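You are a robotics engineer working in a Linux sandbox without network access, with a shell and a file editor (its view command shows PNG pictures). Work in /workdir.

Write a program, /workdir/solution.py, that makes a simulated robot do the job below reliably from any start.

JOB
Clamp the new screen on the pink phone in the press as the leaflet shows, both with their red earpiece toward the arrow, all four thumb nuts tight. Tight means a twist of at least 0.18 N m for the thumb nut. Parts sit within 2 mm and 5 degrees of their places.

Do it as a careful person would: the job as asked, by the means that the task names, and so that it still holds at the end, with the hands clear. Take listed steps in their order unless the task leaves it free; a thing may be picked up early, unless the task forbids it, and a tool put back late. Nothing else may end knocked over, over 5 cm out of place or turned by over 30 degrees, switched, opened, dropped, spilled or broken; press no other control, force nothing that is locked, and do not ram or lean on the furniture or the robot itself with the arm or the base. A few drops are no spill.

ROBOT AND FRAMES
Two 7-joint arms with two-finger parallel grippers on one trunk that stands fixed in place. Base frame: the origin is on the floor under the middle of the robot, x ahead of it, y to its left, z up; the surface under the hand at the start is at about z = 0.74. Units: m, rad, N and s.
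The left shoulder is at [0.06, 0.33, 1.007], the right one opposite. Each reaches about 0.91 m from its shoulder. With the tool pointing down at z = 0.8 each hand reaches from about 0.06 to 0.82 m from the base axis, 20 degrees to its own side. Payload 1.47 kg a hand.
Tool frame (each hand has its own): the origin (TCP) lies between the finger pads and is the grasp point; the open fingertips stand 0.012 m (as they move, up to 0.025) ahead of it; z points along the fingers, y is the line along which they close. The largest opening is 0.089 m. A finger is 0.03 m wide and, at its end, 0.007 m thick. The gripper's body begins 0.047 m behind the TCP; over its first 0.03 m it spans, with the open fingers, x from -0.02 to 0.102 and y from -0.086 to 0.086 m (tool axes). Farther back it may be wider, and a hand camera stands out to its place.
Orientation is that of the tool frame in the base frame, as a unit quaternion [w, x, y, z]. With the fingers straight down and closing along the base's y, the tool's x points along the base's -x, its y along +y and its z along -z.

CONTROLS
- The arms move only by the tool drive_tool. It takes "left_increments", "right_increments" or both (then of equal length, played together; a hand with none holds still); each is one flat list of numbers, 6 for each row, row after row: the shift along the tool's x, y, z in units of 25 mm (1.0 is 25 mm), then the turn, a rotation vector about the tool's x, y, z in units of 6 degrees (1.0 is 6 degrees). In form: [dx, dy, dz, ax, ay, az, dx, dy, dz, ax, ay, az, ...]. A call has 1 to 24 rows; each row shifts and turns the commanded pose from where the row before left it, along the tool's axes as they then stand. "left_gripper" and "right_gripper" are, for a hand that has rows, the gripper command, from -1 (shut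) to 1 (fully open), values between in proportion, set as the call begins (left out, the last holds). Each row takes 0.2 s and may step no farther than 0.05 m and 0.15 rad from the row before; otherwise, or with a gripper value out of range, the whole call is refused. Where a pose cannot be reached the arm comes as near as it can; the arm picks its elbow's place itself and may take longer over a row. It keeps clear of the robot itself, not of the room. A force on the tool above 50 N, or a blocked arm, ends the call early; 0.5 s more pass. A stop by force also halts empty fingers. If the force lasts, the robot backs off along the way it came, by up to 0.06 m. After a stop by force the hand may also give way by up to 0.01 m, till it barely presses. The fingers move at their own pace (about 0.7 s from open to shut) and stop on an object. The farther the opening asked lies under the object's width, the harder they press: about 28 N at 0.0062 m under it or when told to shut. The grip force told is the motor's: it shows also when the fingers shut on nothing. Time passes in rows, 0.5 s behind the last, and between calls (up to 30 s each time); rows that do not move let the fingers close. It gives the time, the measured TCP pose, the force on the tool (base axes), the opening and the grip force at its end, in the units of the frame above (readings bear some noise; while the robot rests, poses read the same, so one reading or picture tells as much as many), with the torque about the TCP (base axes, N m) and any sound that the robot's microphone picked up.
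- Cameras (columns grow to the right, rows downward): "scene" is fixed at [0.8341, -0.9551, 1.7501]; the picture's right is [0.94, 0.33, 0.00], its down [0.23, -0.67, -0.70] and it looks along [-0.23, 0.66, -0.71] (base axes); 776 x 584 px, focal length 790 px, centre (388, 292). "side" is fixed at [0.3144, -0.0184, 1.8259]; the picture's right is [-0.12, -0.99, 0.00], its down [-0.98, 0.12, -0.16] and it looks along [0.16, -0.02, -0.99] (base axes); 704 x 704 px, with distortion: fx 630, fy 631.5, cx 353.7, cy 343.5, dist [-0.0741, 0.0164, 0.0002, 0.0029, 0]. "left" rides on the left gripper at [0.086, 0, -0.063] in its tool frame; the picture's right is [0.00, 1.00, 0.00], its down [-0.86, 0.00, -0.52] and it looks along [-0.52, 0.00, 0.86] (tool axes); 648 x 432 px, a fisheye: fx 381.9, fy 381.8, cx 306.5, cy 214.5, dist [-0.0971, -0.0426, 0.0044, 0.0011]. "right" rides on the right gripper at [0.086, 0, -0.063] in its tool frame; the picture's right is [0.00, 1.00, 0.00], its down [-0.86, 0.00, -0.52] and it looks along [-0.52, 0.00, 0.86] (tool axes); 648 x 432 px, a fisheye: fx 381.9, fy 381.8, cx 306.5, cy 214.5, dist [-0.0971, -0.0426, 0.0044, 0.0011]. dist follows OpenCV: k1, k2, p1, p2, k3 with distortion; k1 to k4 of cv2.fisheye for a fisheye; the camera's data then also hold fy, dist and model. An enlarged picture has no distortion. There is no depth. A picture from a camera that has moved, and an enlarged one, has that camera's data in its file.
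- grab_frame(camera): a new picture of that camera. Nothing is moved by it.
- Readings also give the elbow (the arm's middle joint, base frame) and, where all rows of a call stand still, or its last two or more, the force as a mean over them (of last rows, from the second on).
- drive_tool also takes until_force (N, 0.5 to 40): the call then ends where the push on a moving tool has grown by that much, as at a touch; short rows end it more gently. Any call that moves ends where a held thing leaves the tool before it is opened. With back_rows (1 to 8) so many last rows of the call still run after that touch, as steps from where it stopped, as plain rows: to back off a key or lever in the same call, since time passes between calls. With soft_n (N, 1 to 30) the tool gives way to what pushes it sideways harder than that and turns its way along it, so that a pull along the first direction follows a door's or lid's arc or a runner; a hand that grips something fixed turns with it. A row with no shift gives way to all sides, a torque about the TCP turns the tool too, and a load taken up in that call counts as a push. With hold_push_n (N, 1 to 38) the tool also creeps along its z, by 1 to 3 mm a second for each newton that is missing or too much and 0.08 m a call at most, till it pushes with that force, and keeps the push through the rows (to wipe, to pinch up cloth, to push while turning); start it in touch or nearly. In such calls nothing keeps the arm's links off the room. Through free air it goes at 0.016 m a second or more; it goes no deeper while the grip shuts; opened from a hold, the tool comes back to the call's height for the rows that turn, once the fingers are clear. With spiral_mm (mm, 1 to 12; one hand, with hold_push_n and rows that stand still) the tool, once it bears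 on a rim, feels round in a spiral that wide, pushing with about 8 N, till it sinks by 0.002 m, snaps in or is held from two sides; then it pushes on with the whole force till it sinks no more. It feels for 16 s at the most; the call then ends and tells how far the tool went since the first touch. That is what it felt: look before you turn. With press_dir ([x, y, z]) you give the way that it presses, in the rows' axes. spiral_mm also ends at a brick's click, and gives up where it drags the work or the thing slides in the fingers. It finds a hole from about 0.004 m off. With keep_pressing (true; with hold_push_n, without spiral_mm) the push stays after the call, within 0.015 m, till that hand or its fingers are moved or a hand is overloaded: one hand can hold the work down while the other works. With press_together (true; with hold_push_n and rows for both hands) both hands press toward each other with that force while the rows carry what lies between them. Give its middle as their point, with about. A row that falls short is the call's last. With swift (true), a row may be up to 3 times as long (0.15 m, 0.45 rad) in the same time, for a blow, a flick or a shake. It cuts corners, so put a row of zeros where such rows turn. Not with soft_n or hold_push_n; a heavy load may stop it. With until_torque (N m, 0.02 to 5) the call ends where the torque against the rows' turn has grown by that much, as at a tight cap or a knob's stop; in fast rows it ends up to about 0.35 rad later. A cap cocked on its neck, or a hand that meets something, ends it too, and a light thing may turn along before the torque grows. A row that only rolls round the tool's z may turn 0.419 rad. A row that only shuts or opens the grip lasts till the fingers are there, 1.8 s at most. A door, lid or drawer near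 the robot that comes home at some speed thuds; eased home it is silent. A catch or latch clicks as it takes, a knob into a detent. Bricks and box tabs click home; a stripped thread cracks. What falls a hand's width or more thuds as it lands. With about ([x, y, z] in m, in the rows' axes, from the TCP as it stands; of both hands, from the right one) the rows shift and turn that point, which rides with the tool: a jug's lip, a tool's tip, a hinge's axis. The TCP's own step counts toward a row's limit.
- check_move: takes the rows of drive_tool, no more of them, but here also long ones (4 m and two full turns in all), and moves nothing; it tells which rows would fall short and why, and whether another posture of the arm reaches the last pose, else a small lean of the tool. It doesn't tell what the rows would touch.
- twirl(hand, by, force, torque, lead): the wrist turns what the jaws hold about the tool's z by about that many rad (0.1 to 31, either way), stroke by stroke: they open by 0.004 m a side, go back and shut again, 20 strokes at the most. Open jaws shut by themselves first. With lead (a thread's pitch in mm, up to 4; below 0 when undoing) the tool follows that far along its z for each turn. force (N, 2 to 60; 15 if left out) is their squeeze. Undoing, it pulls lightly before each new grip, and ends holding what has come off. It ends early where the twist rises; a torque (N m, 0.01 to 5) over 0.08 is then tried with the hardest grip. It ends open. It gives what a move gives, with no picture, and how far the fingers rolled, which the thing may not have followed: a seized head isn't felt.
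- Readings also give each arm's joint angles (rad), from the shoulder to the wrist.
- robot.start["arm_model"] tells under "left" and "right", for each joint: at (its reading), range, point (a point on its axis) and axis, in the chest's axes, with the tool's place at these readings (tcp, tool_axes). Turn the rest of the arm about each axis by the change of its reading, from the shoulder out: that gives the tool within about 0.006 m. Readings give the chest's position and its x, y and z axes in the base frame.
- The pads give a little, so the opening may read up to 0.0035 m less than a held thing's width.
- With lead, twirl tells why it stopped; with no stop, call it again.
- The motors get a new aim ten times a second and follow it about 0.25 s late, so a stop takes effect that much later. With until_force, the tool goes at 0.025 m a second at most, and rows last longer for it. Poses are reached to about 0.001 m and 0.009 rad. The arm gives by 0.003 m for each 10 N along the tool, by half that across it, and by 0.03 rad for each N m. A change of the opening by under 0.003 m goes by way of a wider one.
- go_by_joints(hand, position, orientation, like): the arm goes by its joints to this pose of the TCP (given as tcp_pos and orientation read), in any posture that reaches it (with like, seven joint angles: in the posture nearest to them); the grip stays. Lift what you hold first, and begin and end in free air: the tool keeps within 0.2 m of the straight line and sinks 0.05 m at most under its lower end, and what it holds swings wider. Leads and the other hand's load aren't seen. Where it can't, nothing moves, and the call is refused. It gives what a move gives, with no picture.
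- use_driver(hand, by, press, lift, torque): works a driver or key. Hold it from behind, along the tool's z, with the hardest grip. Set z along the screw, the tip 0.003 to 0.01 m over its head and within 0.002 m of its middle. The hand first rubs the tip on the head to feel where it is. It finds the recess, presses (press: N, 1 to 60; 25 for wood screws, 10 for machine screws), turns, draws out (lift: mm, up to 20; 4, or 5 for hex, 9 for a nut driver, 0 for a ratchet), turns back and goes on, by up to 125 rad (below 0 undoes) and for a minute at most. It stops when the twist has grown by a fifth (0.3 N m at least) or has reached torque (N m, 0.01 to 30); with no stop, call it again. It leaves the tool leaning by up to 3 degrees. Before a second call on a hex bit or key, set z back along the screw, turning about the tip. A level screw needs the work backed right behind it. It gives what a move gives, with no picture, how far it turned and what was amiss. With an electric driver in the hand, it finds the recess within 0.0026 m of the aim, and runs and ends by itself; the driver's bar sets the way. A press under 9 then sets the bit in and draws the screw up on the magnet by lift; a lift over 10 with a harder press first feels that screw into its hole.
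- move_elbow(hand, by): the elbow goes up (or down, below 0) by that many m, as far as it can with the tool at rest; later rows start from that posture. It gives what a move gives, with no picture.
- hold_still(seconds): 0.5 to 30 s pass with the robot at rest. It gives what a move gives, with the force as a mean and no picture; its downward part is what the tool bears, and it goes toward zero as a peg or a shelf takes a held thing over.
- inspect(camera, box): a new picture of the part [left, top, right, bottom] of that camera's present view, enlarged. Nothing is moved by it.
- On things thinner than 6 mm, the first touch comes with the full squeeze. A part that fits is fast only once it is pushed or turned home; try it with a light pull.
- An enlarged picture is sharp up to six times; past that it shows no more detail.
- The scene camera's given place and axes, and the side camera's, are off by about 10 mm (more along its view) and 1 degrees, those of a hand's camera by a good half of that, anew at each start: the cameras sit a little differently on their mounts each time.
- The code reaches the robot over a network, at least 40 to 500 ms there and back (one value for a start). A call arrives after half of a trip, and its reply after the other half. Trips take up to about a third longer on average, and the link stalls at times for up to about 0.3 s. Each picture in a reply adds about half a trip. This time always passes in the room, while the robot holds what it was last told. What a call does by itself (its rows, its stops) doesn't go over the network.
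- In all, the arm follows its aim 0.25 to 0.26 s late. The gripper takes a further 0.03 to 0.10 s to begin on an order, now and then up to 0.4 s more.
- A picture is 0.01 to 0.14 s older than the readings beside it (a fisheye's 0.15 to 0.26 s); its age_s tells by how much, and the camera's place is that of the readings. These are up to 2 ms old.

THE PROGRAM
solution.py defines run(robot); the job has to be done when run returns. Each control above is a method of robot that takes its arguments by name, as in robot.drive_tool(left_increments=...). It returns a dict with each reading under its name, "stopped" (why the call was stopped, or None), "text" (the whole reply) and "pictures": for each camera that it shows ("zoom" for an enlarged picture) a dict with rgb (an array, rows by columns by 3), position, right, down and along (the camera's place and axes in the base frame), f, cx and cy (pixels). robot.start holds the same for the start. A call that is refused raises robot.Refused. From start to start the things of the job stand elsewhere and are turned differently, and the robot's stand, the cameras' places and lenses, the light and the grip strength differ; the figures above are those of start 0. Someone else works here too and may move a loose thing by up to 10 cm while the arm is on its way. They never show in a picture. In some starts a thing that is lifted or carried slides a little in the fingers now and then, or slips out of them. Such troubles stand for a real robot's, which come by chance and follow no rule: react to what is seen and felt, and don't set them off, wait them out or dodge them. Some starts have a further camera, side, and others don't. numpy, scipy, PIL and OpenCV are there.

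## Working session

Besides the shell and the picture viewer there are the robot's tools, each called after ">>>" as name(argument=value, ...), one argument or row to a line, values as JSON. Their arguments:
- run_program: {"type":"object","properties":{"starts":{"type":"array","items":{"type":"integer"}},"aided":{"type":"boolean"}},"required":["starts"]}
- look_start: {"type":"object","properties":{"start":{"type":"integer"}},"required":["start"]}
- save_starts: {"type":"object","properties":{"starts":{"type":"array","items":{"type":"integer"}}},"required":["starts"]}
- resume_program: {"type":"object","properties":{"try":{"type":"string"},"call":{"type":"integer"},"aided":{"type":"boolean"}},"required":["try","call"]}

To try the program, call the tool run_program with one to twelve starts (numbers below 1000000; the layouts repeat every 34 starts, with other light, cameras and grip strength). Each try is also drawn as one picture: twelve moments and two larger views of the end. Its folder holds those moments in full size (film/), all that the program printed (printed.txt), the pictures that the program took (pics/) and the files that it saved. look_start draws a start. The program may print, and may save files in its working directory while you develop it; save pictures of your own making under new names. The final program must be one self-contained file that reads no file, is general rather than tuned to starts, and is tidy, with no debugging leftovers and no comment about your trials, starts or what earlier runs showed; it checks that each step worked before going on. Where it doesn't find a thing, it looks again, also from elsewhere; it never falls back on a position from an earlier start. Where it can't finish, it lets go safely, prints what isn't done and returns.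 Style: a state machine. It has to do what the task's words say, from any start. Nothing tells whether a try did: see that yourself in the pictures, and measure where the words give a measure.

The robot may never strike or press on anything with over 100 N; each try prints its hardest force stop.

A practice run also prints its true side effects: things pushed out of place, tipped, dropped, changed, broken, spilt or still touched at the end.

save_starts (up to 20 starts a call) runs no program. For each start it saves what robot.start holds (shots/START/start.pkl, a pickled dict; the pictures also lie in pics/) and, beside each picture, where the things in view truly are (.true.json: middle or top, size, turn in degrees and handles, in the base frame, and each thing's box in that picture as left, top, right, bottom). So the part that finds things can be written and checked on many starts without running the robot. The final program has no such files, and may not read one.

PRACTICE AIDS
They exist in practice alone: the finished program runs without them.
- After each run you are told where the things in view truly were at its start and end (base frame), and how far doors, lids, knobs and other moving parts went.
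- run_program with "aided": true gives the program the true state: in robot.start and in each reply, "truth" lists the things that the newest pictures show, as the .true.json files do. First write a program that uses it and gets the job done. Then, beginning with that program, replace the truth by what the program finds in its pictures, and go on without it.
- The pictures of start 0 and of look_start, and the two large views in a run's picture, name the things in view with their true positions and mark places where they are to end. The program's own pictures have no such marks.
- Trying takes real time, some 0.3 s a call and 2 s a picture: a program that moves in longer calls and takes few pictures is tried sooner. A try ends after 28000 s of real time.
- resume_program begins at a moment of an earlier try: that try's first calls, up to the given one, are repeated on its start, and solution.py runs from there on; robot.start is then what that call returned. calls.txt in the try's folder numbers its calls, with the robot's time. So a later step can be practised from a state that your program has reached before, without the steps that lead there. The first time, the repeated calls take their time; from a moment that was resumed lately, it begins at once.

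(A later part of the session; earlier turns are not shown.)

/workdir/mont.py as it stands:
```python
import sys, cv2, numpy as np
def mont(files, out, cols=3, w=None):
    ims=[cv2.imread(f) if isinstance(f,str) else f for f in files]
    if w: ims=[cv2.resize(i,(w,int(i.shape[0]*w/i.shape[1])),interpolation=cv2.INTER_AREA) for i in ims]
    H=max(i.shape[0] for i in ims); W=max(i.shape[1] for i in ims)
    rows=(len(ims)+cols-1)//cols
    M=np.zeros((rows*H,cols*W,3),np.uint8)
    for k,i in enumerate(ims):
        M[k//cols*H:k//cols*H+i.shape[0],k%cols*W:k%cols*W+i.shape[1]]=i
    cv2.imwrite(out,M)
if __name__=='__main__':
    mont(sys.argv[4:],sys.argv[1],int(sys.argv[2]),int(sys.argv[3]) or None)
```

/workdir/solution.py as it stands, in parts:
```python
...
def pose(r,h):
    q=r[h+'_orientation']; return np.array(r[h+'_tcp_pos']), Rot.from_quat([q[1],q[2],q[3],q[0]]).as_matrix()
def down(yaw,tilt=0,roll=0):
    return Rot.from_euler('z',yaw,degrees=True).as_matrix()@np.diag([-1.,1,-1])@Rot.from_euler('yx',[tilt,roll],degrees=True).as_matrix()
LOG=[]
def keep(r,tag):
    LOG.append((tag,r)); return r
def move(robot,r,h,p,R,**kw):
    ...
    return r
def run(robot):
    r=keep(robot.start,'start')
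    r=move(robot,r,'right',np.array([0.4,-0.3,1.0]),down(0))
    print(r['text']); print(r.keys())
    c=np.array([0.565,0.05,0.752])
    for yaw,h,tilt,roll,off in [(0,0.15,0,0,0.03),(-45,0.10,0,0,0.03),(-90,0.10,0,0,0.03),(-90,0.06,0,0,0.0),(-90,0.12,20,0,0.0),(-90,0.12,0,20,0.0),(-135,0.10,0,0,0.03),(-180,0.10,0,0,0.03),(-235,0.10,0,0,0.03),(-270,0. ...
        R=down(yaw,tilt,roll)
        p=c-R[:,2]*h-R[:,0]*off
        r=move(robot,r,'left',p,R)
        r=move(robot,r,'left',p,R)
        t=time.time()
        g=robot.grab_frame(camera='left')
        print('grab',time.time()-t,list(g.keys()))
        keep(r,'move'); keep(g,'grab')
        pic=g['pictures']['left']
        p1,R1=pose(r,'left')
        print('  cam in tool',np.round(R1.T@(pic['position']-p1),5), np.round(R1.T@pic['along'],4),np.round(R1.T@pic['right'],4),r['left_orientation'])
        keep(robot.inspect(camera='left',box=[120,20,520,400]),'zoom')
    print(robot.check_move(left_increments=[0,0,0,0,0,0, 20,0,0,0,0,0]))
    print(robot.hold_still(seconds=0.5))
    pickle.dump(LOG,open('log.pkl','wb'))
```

View /workdir/v/a.png

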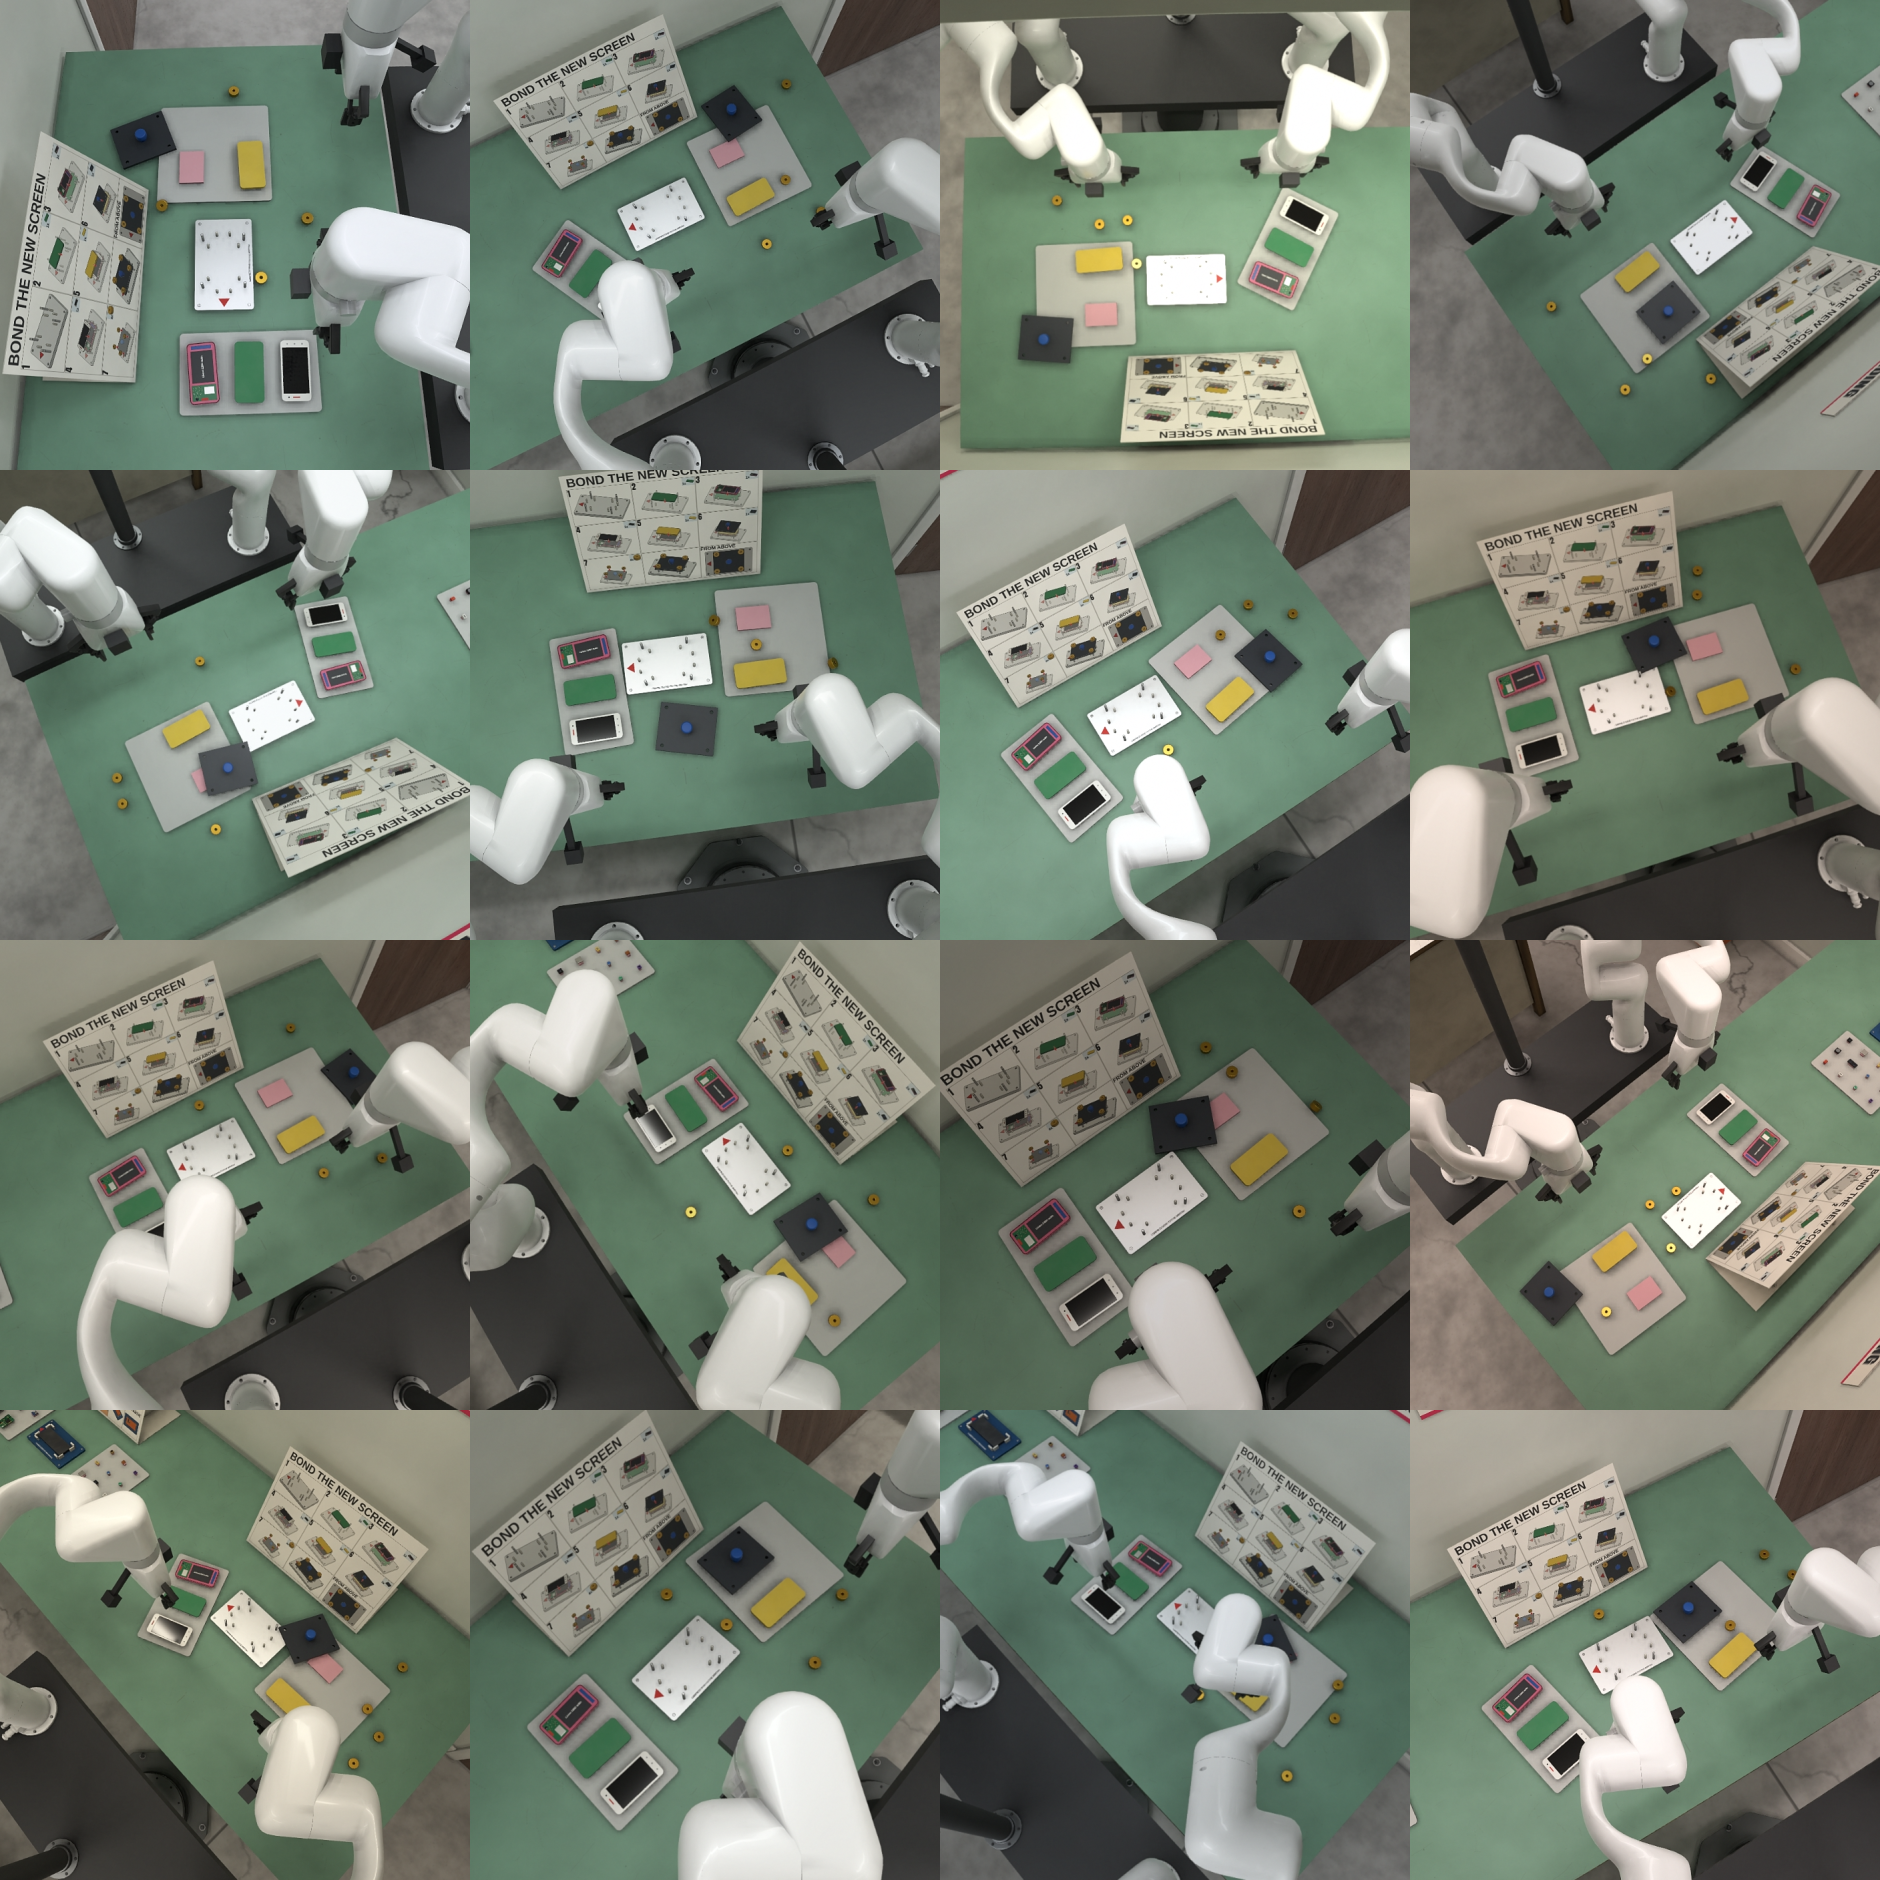

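>>> run_program(
  starts=[0],
)

```text
start 0: the program ran to its end; ended at 29 s after 43 calls; force stops 0; side effects: none; picture: runs/003_start0/film.png
truly, at the start (base frame, m): green silicone pad middle [0.545, 0.295, 0.755], turned -82.0 degrees; open pink phone middle [0.636, 0.311, 0.757], turned -76.0 degrees; new screen middle [0.455, 0.28, 0.754], turned -82.0 degrees; yellow foam pad middle [0.515, -0.185, 0.757], turned -88.0 degrees; pressure plate middle [0.639, -0.378, 0.761], turned -162.0 degrees; thumb nut middle [0.373, -0.244, 0.747], turned 63.0 degrees; thumb nut middle [0.424, 0.089, 0.747], turned 87.0 degrees; thumb nut middle [0.848, -0.223, 0.747], turned -32.0 degrees; thumb nut middle [0.441, 0.036, 0.747], turned -156.0 degrees; long parts board middle [0.545, 0.295, 0.746], turned -80.0 degrees; square parts board middle [0.6, -0.225, 0.746], turned -90.0 degrees; headphone jack middle [0.502, 0.678, 0.756], turned -91.0 degrees; earpiece middle [0.564, 0.678, 0.756], turned -91.0 degrees; fingerprint reader middle [0.626, 0.678, 0.755], turned -92.0 degrees; selfie camera middle [0.688, 0.678, 0.756], turned -91.0 degrees
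truly, at the end (base frame, m): green silicone pad middle [0.545, 0.295, 0.755], turned -82.0 degrees; open pink phone middle [0.636, 0.311, 0.757], turned -76.0 degrees; new screen middle [0.455, 0.28, 0.754], turned -82.0 degrees; yellow foam pad middle [0.515, -0.185, 0.757], turned -88.0 degrees; pressure plate middle [0.639, -0.378, 0.761], turned -162.0 degrees; thumb nut middle [0.373, -0.244, 0.747], turned 63.0 degrees; thumb nut middle [0.424, 0.089, 0.747], turned 87.0 degrees; thumb nut middle [0.848, -0.223, 0.747], turned -32.0 degrees; thumb nut middle [0.441, 0.036, 0.747], turned -156.0 degrees; long parts board middle [0.545, 0.295, 0.746], turned -80.0 degrees; leaflet middle [0.861, 0.046, 0.873], turned -88.0 degrees; square parts board middle [0.6, -0.225, 0.746], turned -90.0 degrees
0071  0.0028] None [] [-0.494, 1.642, 1.864, 1.691, -1.6, 1.871, -0.386] 26.9
move left 1 rows; real 0.36 err mm [ 0.2 -0.2  0.1] rot [ 0.     -0.0028 -0.    ] None [] [-0.497, 1.641, 1.861, 1.7, -1.607, 1.868, -0.384] 27.8
grab 1.4185576438903809 ['stopped', 'text', 'taken', 'pictures']
  cam in tool [ 0.0859   0.00092 -0.0623 ] [-0.5176  0.0013  0.8557] [-4.0e-04  1.0e+00 -1.8e-03] [0.001, -0.707, 0.707, -0.001]
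{'stopped': None, 'text': 'left hand would fall short: row 2 (row 2: the arm is stretched; short by 0.236 m and 0.0 rad; no clear posture reaches the last pose from here)', 'left hand would fall short': 'row 2 (row 2: the arm is stretched; short by 0.236 m and 0.0 rad; no clear posture reaches the last pose from here)', 'pictures': {}}
{'stopped': None, 'text': 'clock: 29.3\nleft_tcp_pos: [0.5651, 0.0796, 0.8512]\nleft_orientation: [0.001, -0.707, 0.707, -0.001]\nleft_wrist_force: [0.1, 0.3, 0.1]\nleft_mean force: [-0.1, 0.12, -0.16]\nleft_ft_torque: [0.04, -0.02, 0.01]\nleft_opening: 0.0888\nleft_grip_force: 0.0\nleft_joint angles: [-0.497, 1.642, 1.861, 1.7, -1.607, 1.866, -0.384]\nleft_elbow: [0.3424, 0.4276, 1.0019]\nright_tcp_pos: [0.4006, -0.2979, 1.0014]\nright_orientation: [0.0, 0.0, 1.0, 0.0]\nright_wrist_force: [-0.3, -0.7, 0.3]\nright_mean force: [-0.05, 0.07, 0.1]\nright_ft_torque: [0.01, 0.03, 0.01]\nright_opening: 0.0887\nright_grip_force: 0.0\nright_joint angles: [1.168, -0.75, -0.833, 2.344, -0.539, 1.388, -2.541]\nright_elbow: [0.0275, -0.5062, 1.2456]\nchest position: [0.0001, 0.0001, 1.0071]\nchest axes: [[1.0, 0.0, 0.0], [0.0, 1.0, 0.0], [0.0, 0.0, 1.0]]', 'clock': 29.3, 'left_tcp_pos': [0.5651, 0.0796, 0.8512], 'left_orientation': [0.001, -0.707, 0.707, -0.001], 'left_wrist_force': [0.1, 0.3, 0.1], 'left_mean force': [-0.1, 0.12, -0.16], 'left_ft_torque': [0.04, -0.02, 0.01], 'left_opening': 0.0888, 'left_grip_force': 0.0, 'left_joint angles': [-0.497, 1.642, 1.861, 1.7, -1.607, 1.866, -0.384], 'left_elbow': [0.3424, 0.4276, 1.0019], 'right_tcp_pos': [0.4006, -0.2979, 1.0014], 'right_orientation': [0.0, 0.0, 1.0, 0.0], 'right_wrist_force': [-0.3, -0.7, 0.3], 'right_mean force': [-0.05, 0.07, 0.1], 'right_ft_torque': [0.01, 0.03, 0.01], 'right_opening':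 0.0887, 'right_grip_force': 0.0, 'right_joint angles': [1.168, -0.75, -0.833, 2.344, -0.539, 1.388, -2.541], 'right_elbow': [0.0275, -0.5062, 1.2456], 'chest position': [0.0001, 0.0001, 1.0071], 'chest axes': [[1.0, 0.0, 0.0], [0.0, 1.0, 0.0], [0.0, 0.0, 1.0]], 'pictures': {}}
```

```bash
cd /workdir; ls runs runs/003_start0; cut -c1-260 runs/003_start0/printed.txt | head -70; python3 mont.py v/a.png 3 640 $(ls runs/003_start0/pics/*_left.png | tail -n 10 | head -9)
```

```text
runs:
001_start0
003_start0

runs/003_start0:
calls.txt
film
film.png
log.pkl
pics
printed.txt
solution.py
move right 6 rows; real 1.4 err mm [0.  2.1 1.6] rot [ 0.002 -0.002  0.002] None [] [1.168, -0.756, -0.831, 2.347, -0.539, 1.388, -2.541] 1.8
clock: 1.8
left_tcp_pos: [0.5277, 0.3584, 1.0025]
left_orientation: [0.0, 0.0, 1.0, 0.0]
left_wrist_force: [0.1, -0.3, -0.2]
left_ft_torque: [0.0, 0.04, -0.03]
left_opening: 0.0888
left_grip_force: 0.1
left_joint angles: [-1.539, 0.541, 1.738, 1.937, -0.548, 1.34, -2.777]
left_elbow: [0.1155, 0.472, 1.2635]
right_tcp_pos: [0.4, -0.2979, 1.0016]
right_orientation: [0.001, -0.001, 1.0, 0.001]
right_wrist_force: [0.9, 0.2, 0.4]
right_ft_torque: [0.0, -0.01, -0.03]
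right_opening: 0.0887
right_grip_force: 0.2
right_joint angles: [1.168, -0.756, -0.831, 2.347, -0.539, 1.388, -2.541]
right_elbow: [0.0294, -0.5024, 1.2439]
right joints allow a turn about the tool's z of: [6.283, -1.222]
chest position: [0.0002, 0.0002, 1.0071]
chest axes: [[1.0, -0.0001, -0.0001], [0.0001, 1.0, -0.0001], [0.0001, 0.0001, 1.0]]
dict_keys(['stopped', 'text', 'clock', 'left_tcp_pos', 'left_orientation', 'left_wrist_force', 'left_ft_torque', 'left_opening', 'left_grip_force', 'left_joint angles', 'left_elbow', 'right_tcp_pos', 'right_orientation', 'right_wrist_force', 'right_ft_torque',
move left 12 rows; real 2.32 err mm [1.4 1.6 0. ] rot [0.002 0.002 0.002] None [] [-0.262, 0.794, 1.063, 1.497, -0.712, 1.272, -2.253] 4.8
move left 1 rows; real 0.61 err mm [-0.8 -0.8  0. ] rot [ 0.    -0.002  0.   ] None [] [-0.264, 0.792, 1.065, 1.506, -0.712, 1.267, -2.25] 5.6
grab 2.342273473739624 ['stopped', 'text', 'taken', 'pictures']
  cam in tool [ 0.08697  0.0004  -0.06287] [-5.162e-01  2.000e-04  8.565e-01] [-1.e-04  1.e+00 -4.e-04] [0.001, 0.0, 1.0, 0.0]
move left 6 rows; real 1.35 err mm [-0.51 -0.09 -0.3 ] rot [ 0.0015  0.0037 -0.0005] None [] [-0.26, 0.941, 1.131, 1.531, -0.878, 1.248, -2.922] 7.7
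move left 1 rows; real 0.57 err mm [0.39 0.01 0.2 ] rot [-0.0057 -0.0085  0.0014] None [] [-0.269, 0.934, 1.131, 1.545, -0.883, 1.229, -2.913] 8.5
grab 1.5265345573425293 ['stopped', 'text', 'taken', 'pictures']
  cam in tool [ 0.08692 -0.00032 -0.06287] [-0.5164  0.0009  0.8564] [ 1.e-03  1.e+00 -4.e-04] [0.005, 0.382, 0.924, -0.001]
move left 6 rows; real 0.57 err mm [12.5  5.3 -0.1] rot [-0.0029 -0.0029  0.4725] None [] [-0.36, 1.401, 1.639, 1.529, -1.405, 1.642, -3.06] 10.0
move left 4 rows; real 0.38 err mm [12.1  5.6 -0.9] rot [-0.0029 -0.      0.4636] None [] [-0.328, 1.593, 1.827, 1.529, -1.606, 1.826, -3.056] 10.8
grab 1.0950038433074951 ['stopped', 'text', 'taken', 'pictures']
  cam in tool [ 0.08717 -0.00032 -0.06324] [-0.5161  0.0016  0.8565] [ 9.0000e-04  1.0001e+00 -1.4000e-03] [0.001, 0.526, 0.851, -0.001]
move left 4 rows; real 0.35 err mm [ 12.6 -23.7  39.6] rot [-0.0014 -0.0014  0.4653] None [] [-0.328, 1.592, 1.827, 1.527, -1.607, 1.826, -3.056] 11.9
move left 4 rows; real 0.38 err mm [ 12.5 -23.7  39.6] rot [-0.0014 -0.0014  0.4653] None [] [-0.328, 1.592, 1.827, 1.527, -1.607, 1.826, -3.056] 12.7
grab 0.8533620834350586 ['stopped', 'text', 'taken', 'pictures']
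  cam in tool [ 0.08665 -0.00069 -0.06305] [-5.165e-01  5.000e-04  8.563e-01] [-5.e-04  1.e+00 -8.e-04] [0.001, 0.525, 0.851, 0.0]
move left 5 rows; real 0.35 err mm [ 12.5   17.34 -13.16] rot [-0.3441 -0.0826  0.4603] None [] [-0.328, 1.592, 1.827, 1.527, -1.607, 1.826, -3.056] 13.7
move left 5 rows; real 0.34 err mm [ 12.5   17.34 -13.16] rot [-0.3441 -0.0826  0.4603] None [] [-0.328, 1.592, 1.827, 1.527, -1.607, 1.826, -3.056] 14.5
grab 0.891594409942627 ['stopped', 'text', 'taken', 'pictures']
  cam in tool [ 0.08665 -0.00069 -0.06305] [-5.166e-01  5.000e-04  8.563e-01] [-5.e-04  1.e+00 -9.e-04] [0.001, 0.525, 0.851, 0.0]
move left 5 rows; real 0.41 err mm [-28.54 -23.7  -13.16] rot [ 0.0798 -0.3441  0.4608] None [] [-0.328, 1.592, 1.827, 1.527, -1.607, 1.826, -3.056] 15.6
move left 5 rows; real 0.34 err mm [-28.54 -23.7  -13.16] rot [ 0.0798 -0.3441  0.4608] None [] [-0.328, 1.592, 1.827, 1.527, -1.607, 1.826, -3.056] 16.4
grab 0.9685962200164795 ['stopped', 'text', 'taken', 'pictures']
  cam in tool [ 0.08665 -0.00069 -0.06305] [-5.165e-01  5.000e-04  8.563e-01] [-5.e-04  1.e+00 -9.e-04] [0.001, 0.525, 0.851, 0.0]
move left 9 rows; real 0.36 err mm [33.71 -2.49 -0.4 ] rot [-2.0000e-03 -8.0000e-04  1.2507e+00] None [] [-0.328, 1.592, 1.827, 1.527, -1.607, 1.826, -3.056] 17.5
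move left 9 rows; real 0.36 err mm [33.71 -2.49 -0.4 ] rot [-2.0000e-03 -8.0000e-04  1.2507e+00] None [] [-0.328, 1.592, 1.827, 1.527, -1.607, 1.826, -3.056] 18.2
grab 0.8505449295043945 ['stopped', 'text', 'taken', 'pictures']
  cam in tool [ 0.08665 -0.00069 -0.06305] [-5.165e-01  5.000e-04  8.563e-01] [-5.e-04  1.e+00 -8.e-04] [0.001, 0.525, 0.851, 0.0]
move left 15 rows; real 0.48 err mm [ 42.5 -23.7  -0.4] rot [-0.0024 -0.      2.0361] None [] [-0.328, 1.592, 1.827, 1.527, -1.607, 1.826, -3.056] 19.3
move left 15 rows; real 0.37 err mm [ 42.5 -23.7  -0.4] rot [-0.0024 -0.      2.0361] None [] [-0.328, 1.592, 1.827, 1.527, -1.607, 1.826, -3.056] 20.1
grab 0.9327142238616943 ['stopped', 'text', 'taken', 'pictures']
  cam in tool [ 0.08665 -0.00069 -0.06305] [-5.165e-01  5.000e-04  8.563e-01] [-5.e-04  1.e+00 -9.e-04] [0.001, 0.525, 0.851, 0.0]
move left 22 rows; real 0.49 err mm [ 29.71 -48.27  -0.4 ] rot [-2.700e-03  1.400e-03  2.996e+00] None [] [-0.328, 1.592, 1.827, 1.527, -1.607, 1.826, -3.056] 21.2
move left 22 rows; real 0.39 err mm [ 29.71 -48.27  -0.4 ] rot [-2.700e-03  1.400e-03  2.996e+00] None [] [-0.328, 1.592, 1.827, 1.527, -1.607, 1.826, -3.056] 22.0
grab 0.9312911033630371 ['stopped', 'text', 'taken', 'pictures']
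  cam in tool [ 0.08665 -0.00069 -0.06305] [-5.165e-01  5.000e-04  8.563e-01] [-5.e-04  1.e+00 -9.e-04] [0.001, 0.525, 0.851, 0.0]
move left 20 rows; real 1.79 err mm [ 0.3 -0.5  0.7] rot [-0.0014  0.0071  0.0028] None [] [-0.494, 1.642, 1.864, 1.691, -1.6, 1.871, -0.386] 26.9
move left 1 rows; real 0.36 err mm [ 0.2 -0.2  0.1] rot [ 0.     -0.0028 -0.    ] None [] [-0.497, 1.641, 1.861, 1.7, -1.607, 1.868, -0.384] 27.8
grab 1.4185576438903809 ['stopped', 'text', 'taken', 'pictures']
  cam in tool [ 0.0859   0.00092 -0.0623 ] [-0.5176  0.0013  0.8557] [-4.0e-04  1.0e+00 -1.8e-03] [0.001, -0.707, 0.707, -0.001]
{'stopped': None, 'text': 'left hand would fall short: row 2 (row 2: the arm is stretched; short by 0.236 m and 0.0 rad; no clear posture reaches the last pose from here)', 'left hand would fall short': 'row 2 (row 2: the arm is stretched; short by 0.236 m and
{'stopped': None, 'text': 'clock: 29.3\nleft_tcp_pos: [0.5651, 0.0796, 0.8512]\nleft_orientation: [0.001, -0.707, 0.707, -0.001]\nleft_wrist_force: [0.1, 0.3, 0.1]\nleft_mean force: [-0.1, 0.12, -0.16]\nleft_ft_torque: [0.04, -0.02, 0.01]\nleft_opening: 0.0888
```

View /workdir/v/a.png

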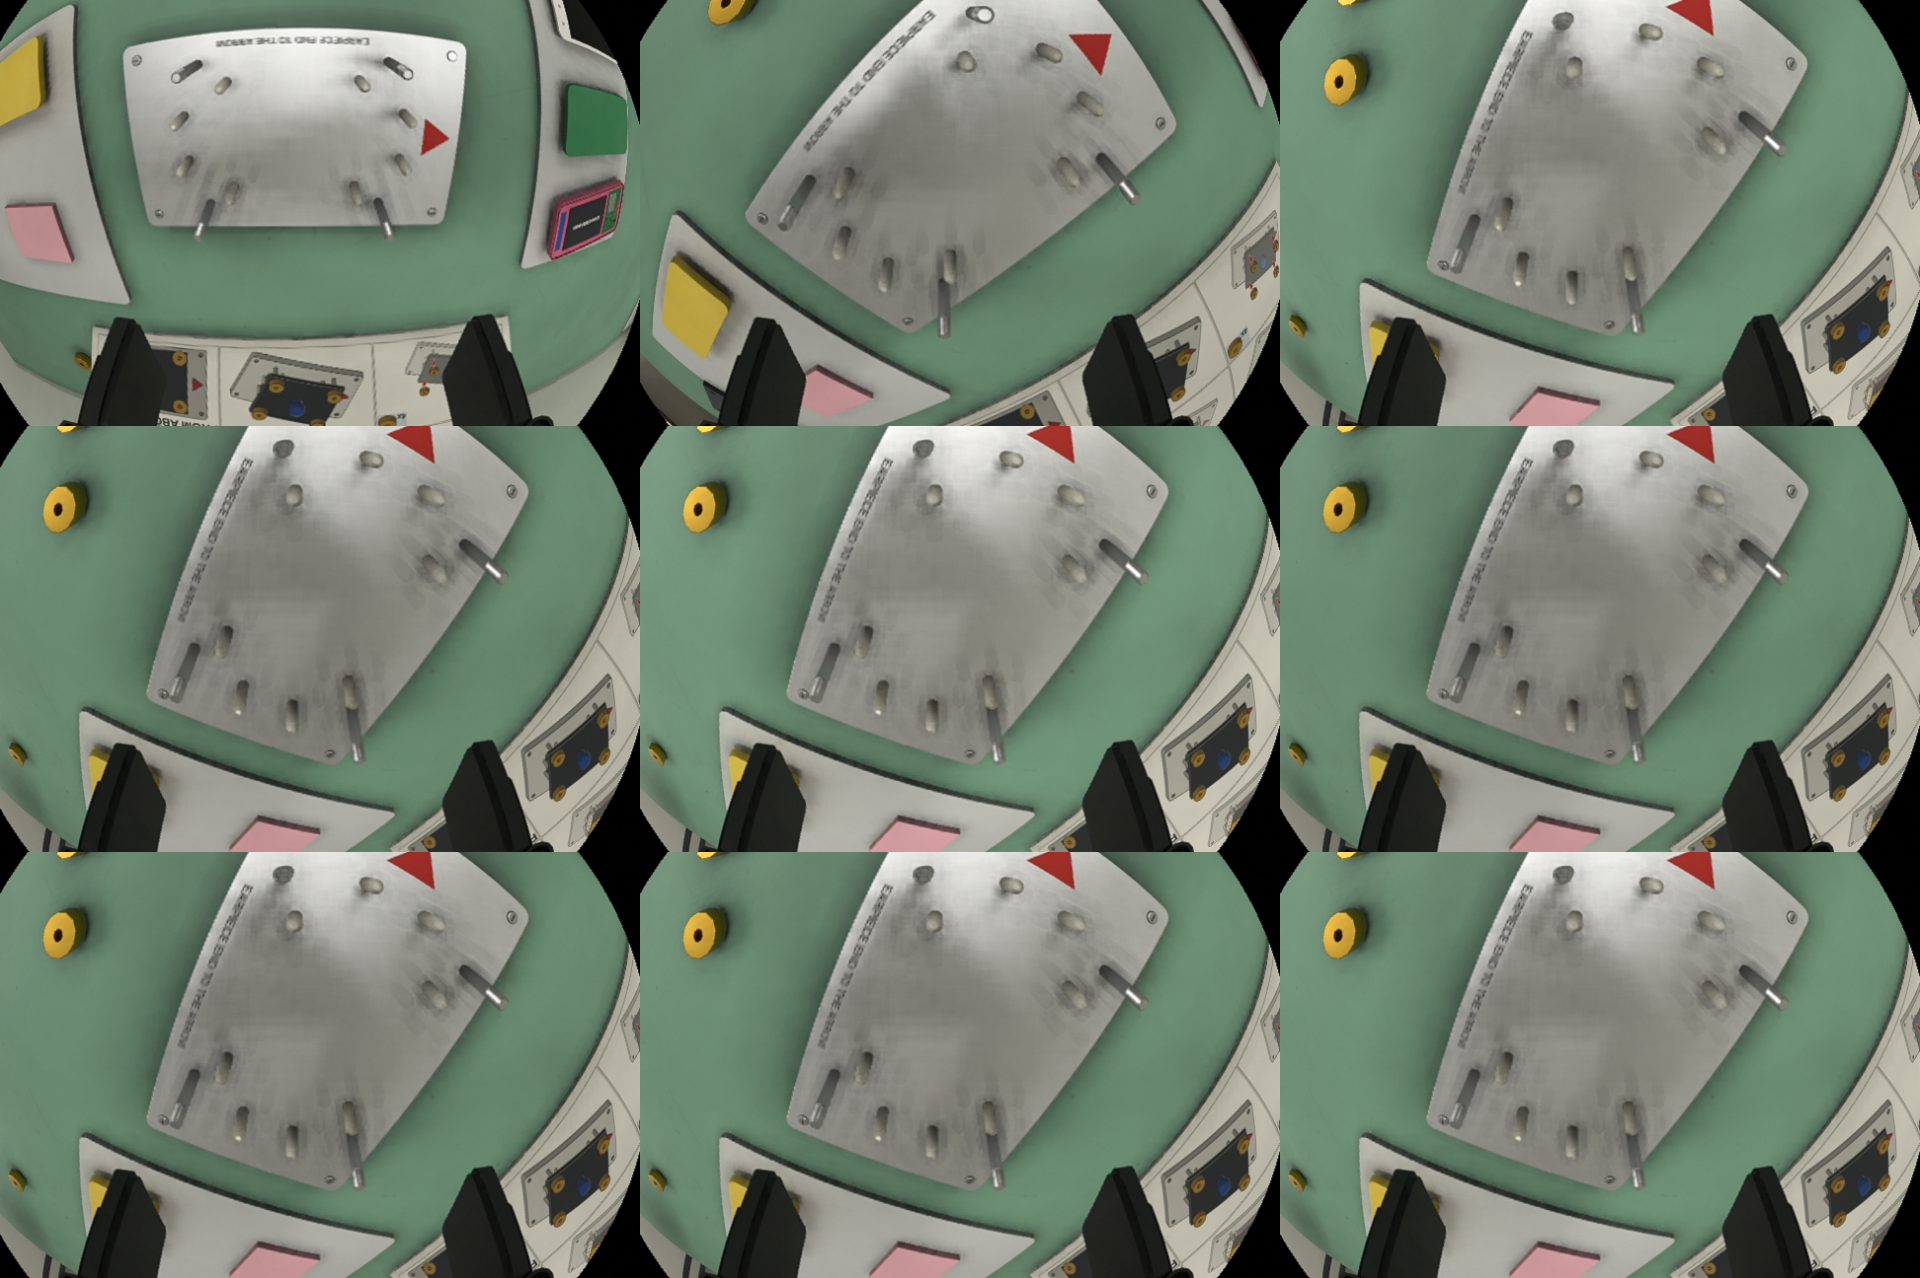

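```bash
cd /workdir; python3 - <<'EOF'
s=open('solution.py').read()
s=s[:s.index('def run(robot)')]+'''
def run(robot):
    r=keep(robot.start,'start')
    r=move(robot,r,'right',np.array([0.4,-0.3,1.0]),down(0))
    c=np.array([0.565,0.05,0.752])
    views=[(0,0.15,0,0,0.06),(0,0.10,0,0,0.02),(45,0.12,0,0,0.04),(90,0.14,0,0,0.04),(90,0.07,0,0,0.0),(90,0.14,20,0,0.04),(90,0.14,0,20,0.04),(90,0.14,0,-20,0.04),(135,0.12,0,0,0.04),(180,0.14,0,0,0.04),(225,0.12,0,0,0.04),(270,0.14,0,0,0.04)]
    for hand in ('left','right'):
      for yaw,h,tilt,roll,off in views:
        R=down(yaw,tilt,roll)
        p=c-R[:,2]*h+R[:,0]*(-off)*0.3
        r=move(robot,r,hand,p,R)
        print('   ',r[hand+'_tcp_pos'],r[hand+'_orientation'])
        for k in range(2):
            r=robot.hold_still(seconds=0.7)
            print('   ',r[hand+'_tcp_pos'],r[hand+'_orientation'],r[hand+'_joint angles'])
        g=robot.grab_frame(camera=hand)
        keep(r,'move'); keep(g,'grab')
        pic=g['pictures'][hand]
        p1,R1=pose(r,hand)
        print('  cam in tool',np.round(R1.T@(pic['position']-p1),5), np.round(R1.T@pic['along'],4),np.round(R1.T@pic['right'],4))
        z=keep(robot.inspect(camera=hand,box=[100,0,540,330]),'zoom')
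        print('  zoom pos diff',z['pictures']['zoom']['position']-pic['position'],z['pictures']['zoom']['rgb'].shape,z['pictures']['zoom']['f'])
      if hand=='left':
        r=move(robot,r,hand,np.array([0.5,0.2,0.95]),down(135))
        r=move(robot,r,hand,np.array([0.4,0.35,1.0]),down(0))
        r=move(robot,r,'right',np.array([0.5,-0.1,0.95]),down(0))
    pickle.dump(LOG,open('log.pkl','wb'))
'''
open('solution.py','w').write(s)
EOF
```

```text
(no output)
```

>>> run_program(
  starts=[0],
  aided=true,
)

```text
start 0: the program ran to its end; ended at 123 s after 124 calls; force stops 0; side effects: none; picture: runs/004_start0/film.png
truly, at the start (base frame, m): green silicone pad middle [0.545, 0.295, 0.755], turned -82.0 degrees; open pink phone middle [0.636, 0.311, 0.757], turned -76.0 degrees; new screen middle [0.455, 0.28, 0.754], turned -82.0 degrees; yellow foam pad middle [0.515, -0.185, 0.757], turned -88.0 degrees; pressure plate middle [0.639, -0.378, 0.761], turned -162.0 degrees; thumb nut middle [0.373, -0.244, 0.747], turned 63.0 degrees; thumb nut middle [0.424, 0.089, 0.747], turned 87.0 degrees; thumb nut middle [0.848, -0.223, 0.747], turned -32.0 degrees; thumb nut middle [0.441, 0.036, 0.747], turned -156.0 degrees; long parts board middle [0.545, 0.295, 0.746], turned -80.0 degrees; square parts board middle [0.6, -0.225, 0.746], turned -90.0 degrees; headphone jack middle [0.502, 0.678, 0.756], turned -91.0 degrees; earpiece middle [0.564, 0.678, 0.756], turned -91.0 degrees; fingerprint reader middle [0.626, 0.678, 0.755], turned -92.0 degrees; selfie camera middle [0.688, 0.678, 0.756], turned -91.0 degrees
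truly, at the end (base frame, m): green silicone pad middle [0.545, 0.295, 0.755], turned -82.0 degrees; open pink phone middle [0.636, 0.311, 0.757], turned -76.0 degrees; new screen middle [0.455, 0.28, 0.754], turned -82.0 degrees; yellow foam pad middle [0.515, -0.185, 0.757], turned -88.0 degrees; pressure plate middle [0.639, -0.378, 0.761], turned -162.0 degrees; thumb nut middle [0.373, -0.244, 0.747], turned 63.0 degrees; thumb nut middle [0.424, 0.089, 0.747], turned 87.0 degrees; thumb nut middle [0.848, -0.223, 0.747], turned -32.0 degrees; thumb nut middle [0.441, 0.036, 0.747], turned -156.0 degrees; leaflet middle [0.861, 0.046, 0.873], turned -88.0 degrees; long parts board middle [0.545, 0.295, 0.746], turned -80.0 degrees; square parts board middle [0.6, -0.225, 0.746], turned -90.0 degrees
1.567, 1.813, -3.063]
  cam in tool [ 0.08644 -0.00074 -0.06326] [-0.518  -0.0012  0.8554] [-1.e-03  1.e+00  9.e-04]
  zoom pos diff [0. 0. 0.] (648, 648, 3) 358.3
move right 9 rows; real 0.38 err mm [11.09  2.21  9.  ] rot [ 0.0018 -0.0123 -1.2112] None [] [-0.058, 1.484, 1.798, 1.271, -1.567, 1.813, -3.063] 104.8
    [0.5676, 0.0607, 0.881] [0.003, -0.542, 0.841, -0.005]
    [0.5676, 0.0607, 0.881] [0.003, -0.542, 0.841, -0.005] [-0.058, 1.484, 1.798, 1.271, -1.567, 1.813, -3.063]
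    [0.5676, 0.0607, 0.881] [0.003, -0.542, 0.841, -0.005] [-0.058, 1.484, 1.798, 1.271, -1.567, 1.813, -3.063]
  cam in tool [ 0.08635 -0.00069 -0.06326] [-0.518  -0.0012  0.8554] [-9.0000e-04  1.0001e+00  7.0000e-04]
  zoom pos diff [ 0.e+00 -1.e-04  0.e+00] (648, 648, 3) 358.3
move right 15 rows; real 0.38 err mm [ 14.6  10.7 -11. ] rot [ 0.0071 -0.0119 -1.9966] None [] [-0.058, 1.484, 1.798, 1.271, -1.567, 1.813, -3.063] 108.4
    [0.5676, 0.0607, 0.881] [0.003, -0.542, 0.841, -0.005]
    [0.5676, 0.0607, 0.881] [0.003, -0.542, 0.841, -0.005] [-0.058, 1.484, 1.798, 1.271, -1.567, 1.813, -3.063]
    [0.5676, 0.0607, 0.881] [0.003, -0.542, 0.841, -0.005] [-0.058, 1.484, 1.798, 1.271, -1.567, 1.813, -3.063]
  cam in tool [ 0.08644 -0.00074 -0.06326] [-0.518  -0.0012  0.8554] [-1.e-03  1.e+00  8.e-04]
  zoom pos diff [0. 0. 0.] (648, 648, 3) 358.3
move right 20 rows; real 0.39 err mm [11.09 19.19  9.  ] rot [ 0.0132 -0.0098 -2.782 ] None [] [-0.058, 1.484, 1.798, 1.271, -1.567, 1.813, -3.063] 112.1
    [0.5676, 0.0607, 0.881] [0.003, -0.542, 0.841, -0.005]
    [0.5676, 0.0607, 0.881] [0.003, -0.542, 0.841, -0.005] [-0.058, 1.484, 1.798, 1.271, -1.567, 1.813, -3.063]
    [0.5676, 0.0607, 0.881] [0.003, -0.542, 0.841, -0.005] [-0.058, 1.484, 1.798, 1.271, -1.567, 1.813, -3.063]
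  cam in tool [ 0.08644 -0.00074 -0.06326] [-0.518  -0.0012  0.8554] [-1.e-03  1.e+00  9.e-04]
  zoom pos diff [0. 0. 0.] (648, 648, 3) 358.3
move right 20 rows; real 1.76 err mm [1.5 0.6 0.4] rot [-0.0014 -0.0014 -0.0057] None [] [-0.129, 1.464, 1.805, 1.332, -1.522, 1.822, -0.344] 119.6
    [0.5665, 0.0386, 0.8924] [0.001, 0.709, 0.705, 0.0]
    [0.5666, 0.0384, 0.8925] [0.001, 0.708, 0.706, 0.0] [-0.131, 1.464, 1.805, 1.333, -1.522, 1.822, -0.346]
    [0.5666, 0.0384, 0.8925] [0.001, 0.708, 0.706, 0.0] [-0.129, 1.464, 1.805, 1.333, -1.522, 1.822, -0.346]
  cam in tool [ 0.08591  0.00095 -0.06312] [-5.173e-01  2.000e-04  8.558e-01] [-0.0017  1.     -0.0012]
  zoom pos diff [0. 0. 0.] (648, 648, 3) 358.3
```

```bash
cd /workdir; grep -v zoom runs/004_start0/printed.txt | cut -c1-200 | awk 'NR<62' | grep -v '^    \[.*\] \[.*\] \[' ; grep '^move right' runs/004_start0/printed.txt | head -6
```

```text
move right 6 rows; real 0.73 err mm [0.  2.1 1.6] rot [ 0.002 -0.002  0.002] None [] [1.168, -0.756, -0.831, 2.347, -0.539, 1.388, -2.541] 1.8
move left 11 rows; real 1.2 err mm [0.8 3.  1.3] rot [0. 0. 0.] None [] [-0.3, 0.759, 1.084, 1.564, -0.698, 1.248, -2.241] 5.3
    [0.5838, 0.053, 0.9033] [0.0, 0.0, 1.0, 0.0]
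  cam in tool [ 0.0873  0.0002 -0.0632] [-5.176e-01  1.000e-04  8.556e-01] [3.e-04 1.e+00 1.e-04]
move left 2 rows; real 0.47 err mm [ 1.7 -2.9 -3. ] rot [0.002 0.    0.   ] None [] [-0.283, 0.803, 1.031, 1.656, -0.752, 1.129, -2.185] 9.4
    [0.5727, 0.0471, 0.849] [0.0, 0.0, 1.0, 0.001]
  cam in tool [ 0.087   0.0002 -0.0629] [-5.175e-01  1.000e-04  8.556e-01] [1.e-04 1.e+00 0.e+00]
move left 6 rows; real 0.9 err mm [-1.39  0.61  1.3 ] rot [ 0.0008 -0.0018  0.0005] None [] [-0.265, 0.679, 0.951, 1.679, -0.609, 1.108, -1.489] 14.9
    [0.5721, 0.0591, 0.8733] [0.001, -0.383, 0.924, 0.0]
  cam in tool [ 0.0865   0.00077 -0.06326] [-0.5172  0.0009  0.856 ] [ 9.e-04  1.e+00 -5.e-04]
move left 6 rows; real 0.68 err mm [-0.7 -0.7  0.9] rot [ 0.0028 -0.      0.    ] None [] [-0.188, 0.553, 0.827, 1.703, -0.454, 1.087, -0.789] 19.6
    [0.5643, 0.0613, 0.8929] [0.001, -0.707, 0.707, 0.001]
  cam in tool [ 0.08572  0.00086 -0.06354] [-5.160e-01 -2.000e-04  8.566e-01] [-7.e-04  1.e+00  0.e+00]
move left 3 rows; real 0.49 err mm [-0.3  1.5 -0.7] rot [-0.0042  0.0014  0.0057] None [] [-0.14, 0.679, 0.773, 1.742, -0.56, 0.956, -0.71] 23.6
    [0.5647, 0.0515, 0.8213] [0.002, 0.709, -0.705, 0.001]
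  cam in tool [ 0.08586  0.00098 -0.06342] [-5.173e-01 -3.000e-04  8.558e-01] [-1.8e-03  1.0e+00 -7.0e-04]
move left 3 rows; real 0.53 err mm [ 0.6  -0.36 -1.65] rot [ 0.0053 -0.0033 -0.0023] None [] [-0.654, 0.569, 1.073, 1.974, -0.243, 0.768, -1.091] 27.8
    [0.5656, 0.1088, 0.8778] [-0.12, -0.696, 0.698, -0.122]
  cam in tool [ 0.08573  0.0007  -0.0631 ] [-5.168e-01  2.000e-04  8.561e-01] [-1.e-04  1.e+00 -3.e-04]
move left 4 rows; real 0.88 err mm [-2.32 -1.9   0.74] rot [-0.0011  0.0037 -0.0016] None [] [-0.281, 0.222, 0.878, 2.203, -0.66, 0.592, -0.497] 32.8
    [0.5148, 0.0601, 0.8843] [0.121, -0.696, 0.697, -0.122]
  cam in tool [ 0.08591  0.00076 -0.06362] [-0.5166 -0.0009  0.8562] [-4.000e-04  9.999e-01  8.000e-04]
move left 5 rows; real 0.66 err mm [ 1.62 -0.1  -0.16] rot [ 0.0012 -0.005   0.007 ] None [] [0.096, 1.045, 0.73, 0.824, -0.421, 1.717, -0.951] 37.6
    [0.6145, 0.0619, 0.8834] [0.121, 0.699, -0.694, -0.121]
  cam in tool [ 0.08578  0.00108 -0.06292] [-5.160e-01 -7.000e-04  8.566e-01] [-7.e-04  1.e+00  4.e-04]
move left 7 rows; real 1.0 err mm [-0.31  0.21  1.7 ] rot [-0.0055  0.0023  0.0014] None [] [-0.105, 0.517, 0.71, 1.761, -0.384, 1.009, -0.033] 43.3
    [0.5562, 0.0587, 0.8737] [0.003, 0.924, -0.382, 0.0]
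  cam in tool [ 0.08549  0.00052 -0.0634 ] [-5.181e-01 -5.000e-04  8.553e-01] [6.e-04 1.e+00 9.e-04]
move left 6 rows; real 0.72 err mm [-0.2 -0.4  0. ] rot [ 0.004 -0.    -0.004] None [] [0.035, 0.456, 0.569, 1.737, -0.283, 1.035, 0.7] 48.1
    [0.5528, 0.0496, 0.892] [-0.002, 1.0, -0.002, 0.0]
  cam in tool [ 0.0853  -0.00022 -0.0633 ] [-0.5165  0.0011  0.8563] [-1.0e-04  1.0e+00 -1.3e-03]
move left 6 rows; real 0.72 err mm [ 0.19 -0.21  0.2 ] rot [-0.0034  0.0029 -0.0014] None [] [0.147, 0.482, 0.445, 1.726, -0.236, 0.99, 1.463] 52.8
    [0.5567, 0.0413, 0.8722] [0.001, 0.924, 0.382, -0.002]
  cam in tool [ 0.08585 -0.00064 -0.06318] [-0.5175 -0.0011  0.8556] [-1.5e-03  1.0e+00  3.0e-04]
move left 6 rows; real 0.69 err mm [-0.3 -0.1  0.3] rot [-0.     -0.0028  0.0028] None [] [0.276, 0.461, 0.298, 1.667, -0.152, 1.035, 2.196] 57.4
    [0.5647, 0.0379, 0.8923] [0.001, 0.706, 0.708, 0.001]
  cam in tool [ 0.08651 -0.00093 -0.06312] [-5.167e-01  2.000e-04  8.562e-01] [ 2.e-04  1.e+00 -2.e-04]
move right 6 rows; real 0.73 err mm [0.  2.1 1.6] rot [ 0.002 -0.002  0.002] None [] [1.168, -0.756, -0.831, 2.347, -0.539, 1.388, -2.541] 1.8
move right 8 rows; real 0.83 err mm [ 2.4 -2.1 -1.6] rot [-0.002  0.     0.   ] None [] [1.58, 0.271, -1.192, 1.955, 0.279, 1.101, -2.869] 70.5
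move right 6 rows; real 0.91 err mm [-3.6  0.1  0.7] rot [-0.002  0.    -0.002] None [] [1.148, 0.826, -0.829, 1.265, 0.595, 1.3, -2.81] 72.3
move right 2 rows; real 0.42 err mm [-0.7 -1.8  2.2] rot [0.002 0.    0.   ] None [] [1.194, 0.852, -0.827, 1.388, 0.642, 1.182, -2.847] 76.2
move right 6 rows; real 1.0 err mm [-0.59  1.11 -0.8 ] rot [ 0.0071 -0.0014 -0.0014] None [] [0.271, 0.759, 0.559, 1.335, -0.407, 1.155, -3.06] 81.6
move right 6 rows; real 0.63 err mm [ 5.5 -0.7 -9.7] rot [ 0.01    0.0014 -0.4419] None [] [-0.052, 1.491, 1.81, 1.251, -1.566, 1.813, -3.061] 85.7
```

```bash
cd /workdir; ls runs/004_start0/pics | grep zoom.png | head -30 | tr '\n' ' '; Z=($(ls runs/004_start0/pics/*zoom.png)); python3 mont.py v/a.png 2 0 ${Z[1]} ${Z[4]} ${Z[6]} ${Z[9]}
```

```text
007_zoom.png 013_zoom.png 019_zoom.png 025_zoom.png 030_zoom.png 036_zoom.png 042_zoom.png 048_zoom.png 054_zoom.png 060_zoom.png 065_zoom.png 071_zoom.png 081_zoom.png 087_zoom.png 093_zoom.png 099_zoom.png 105_zoom.png 110_zoom.png 116_zoom.png 121_zoom.png 127_zoom.png 133_zoom.png 138_zoom.png 144_zoom.png 
```

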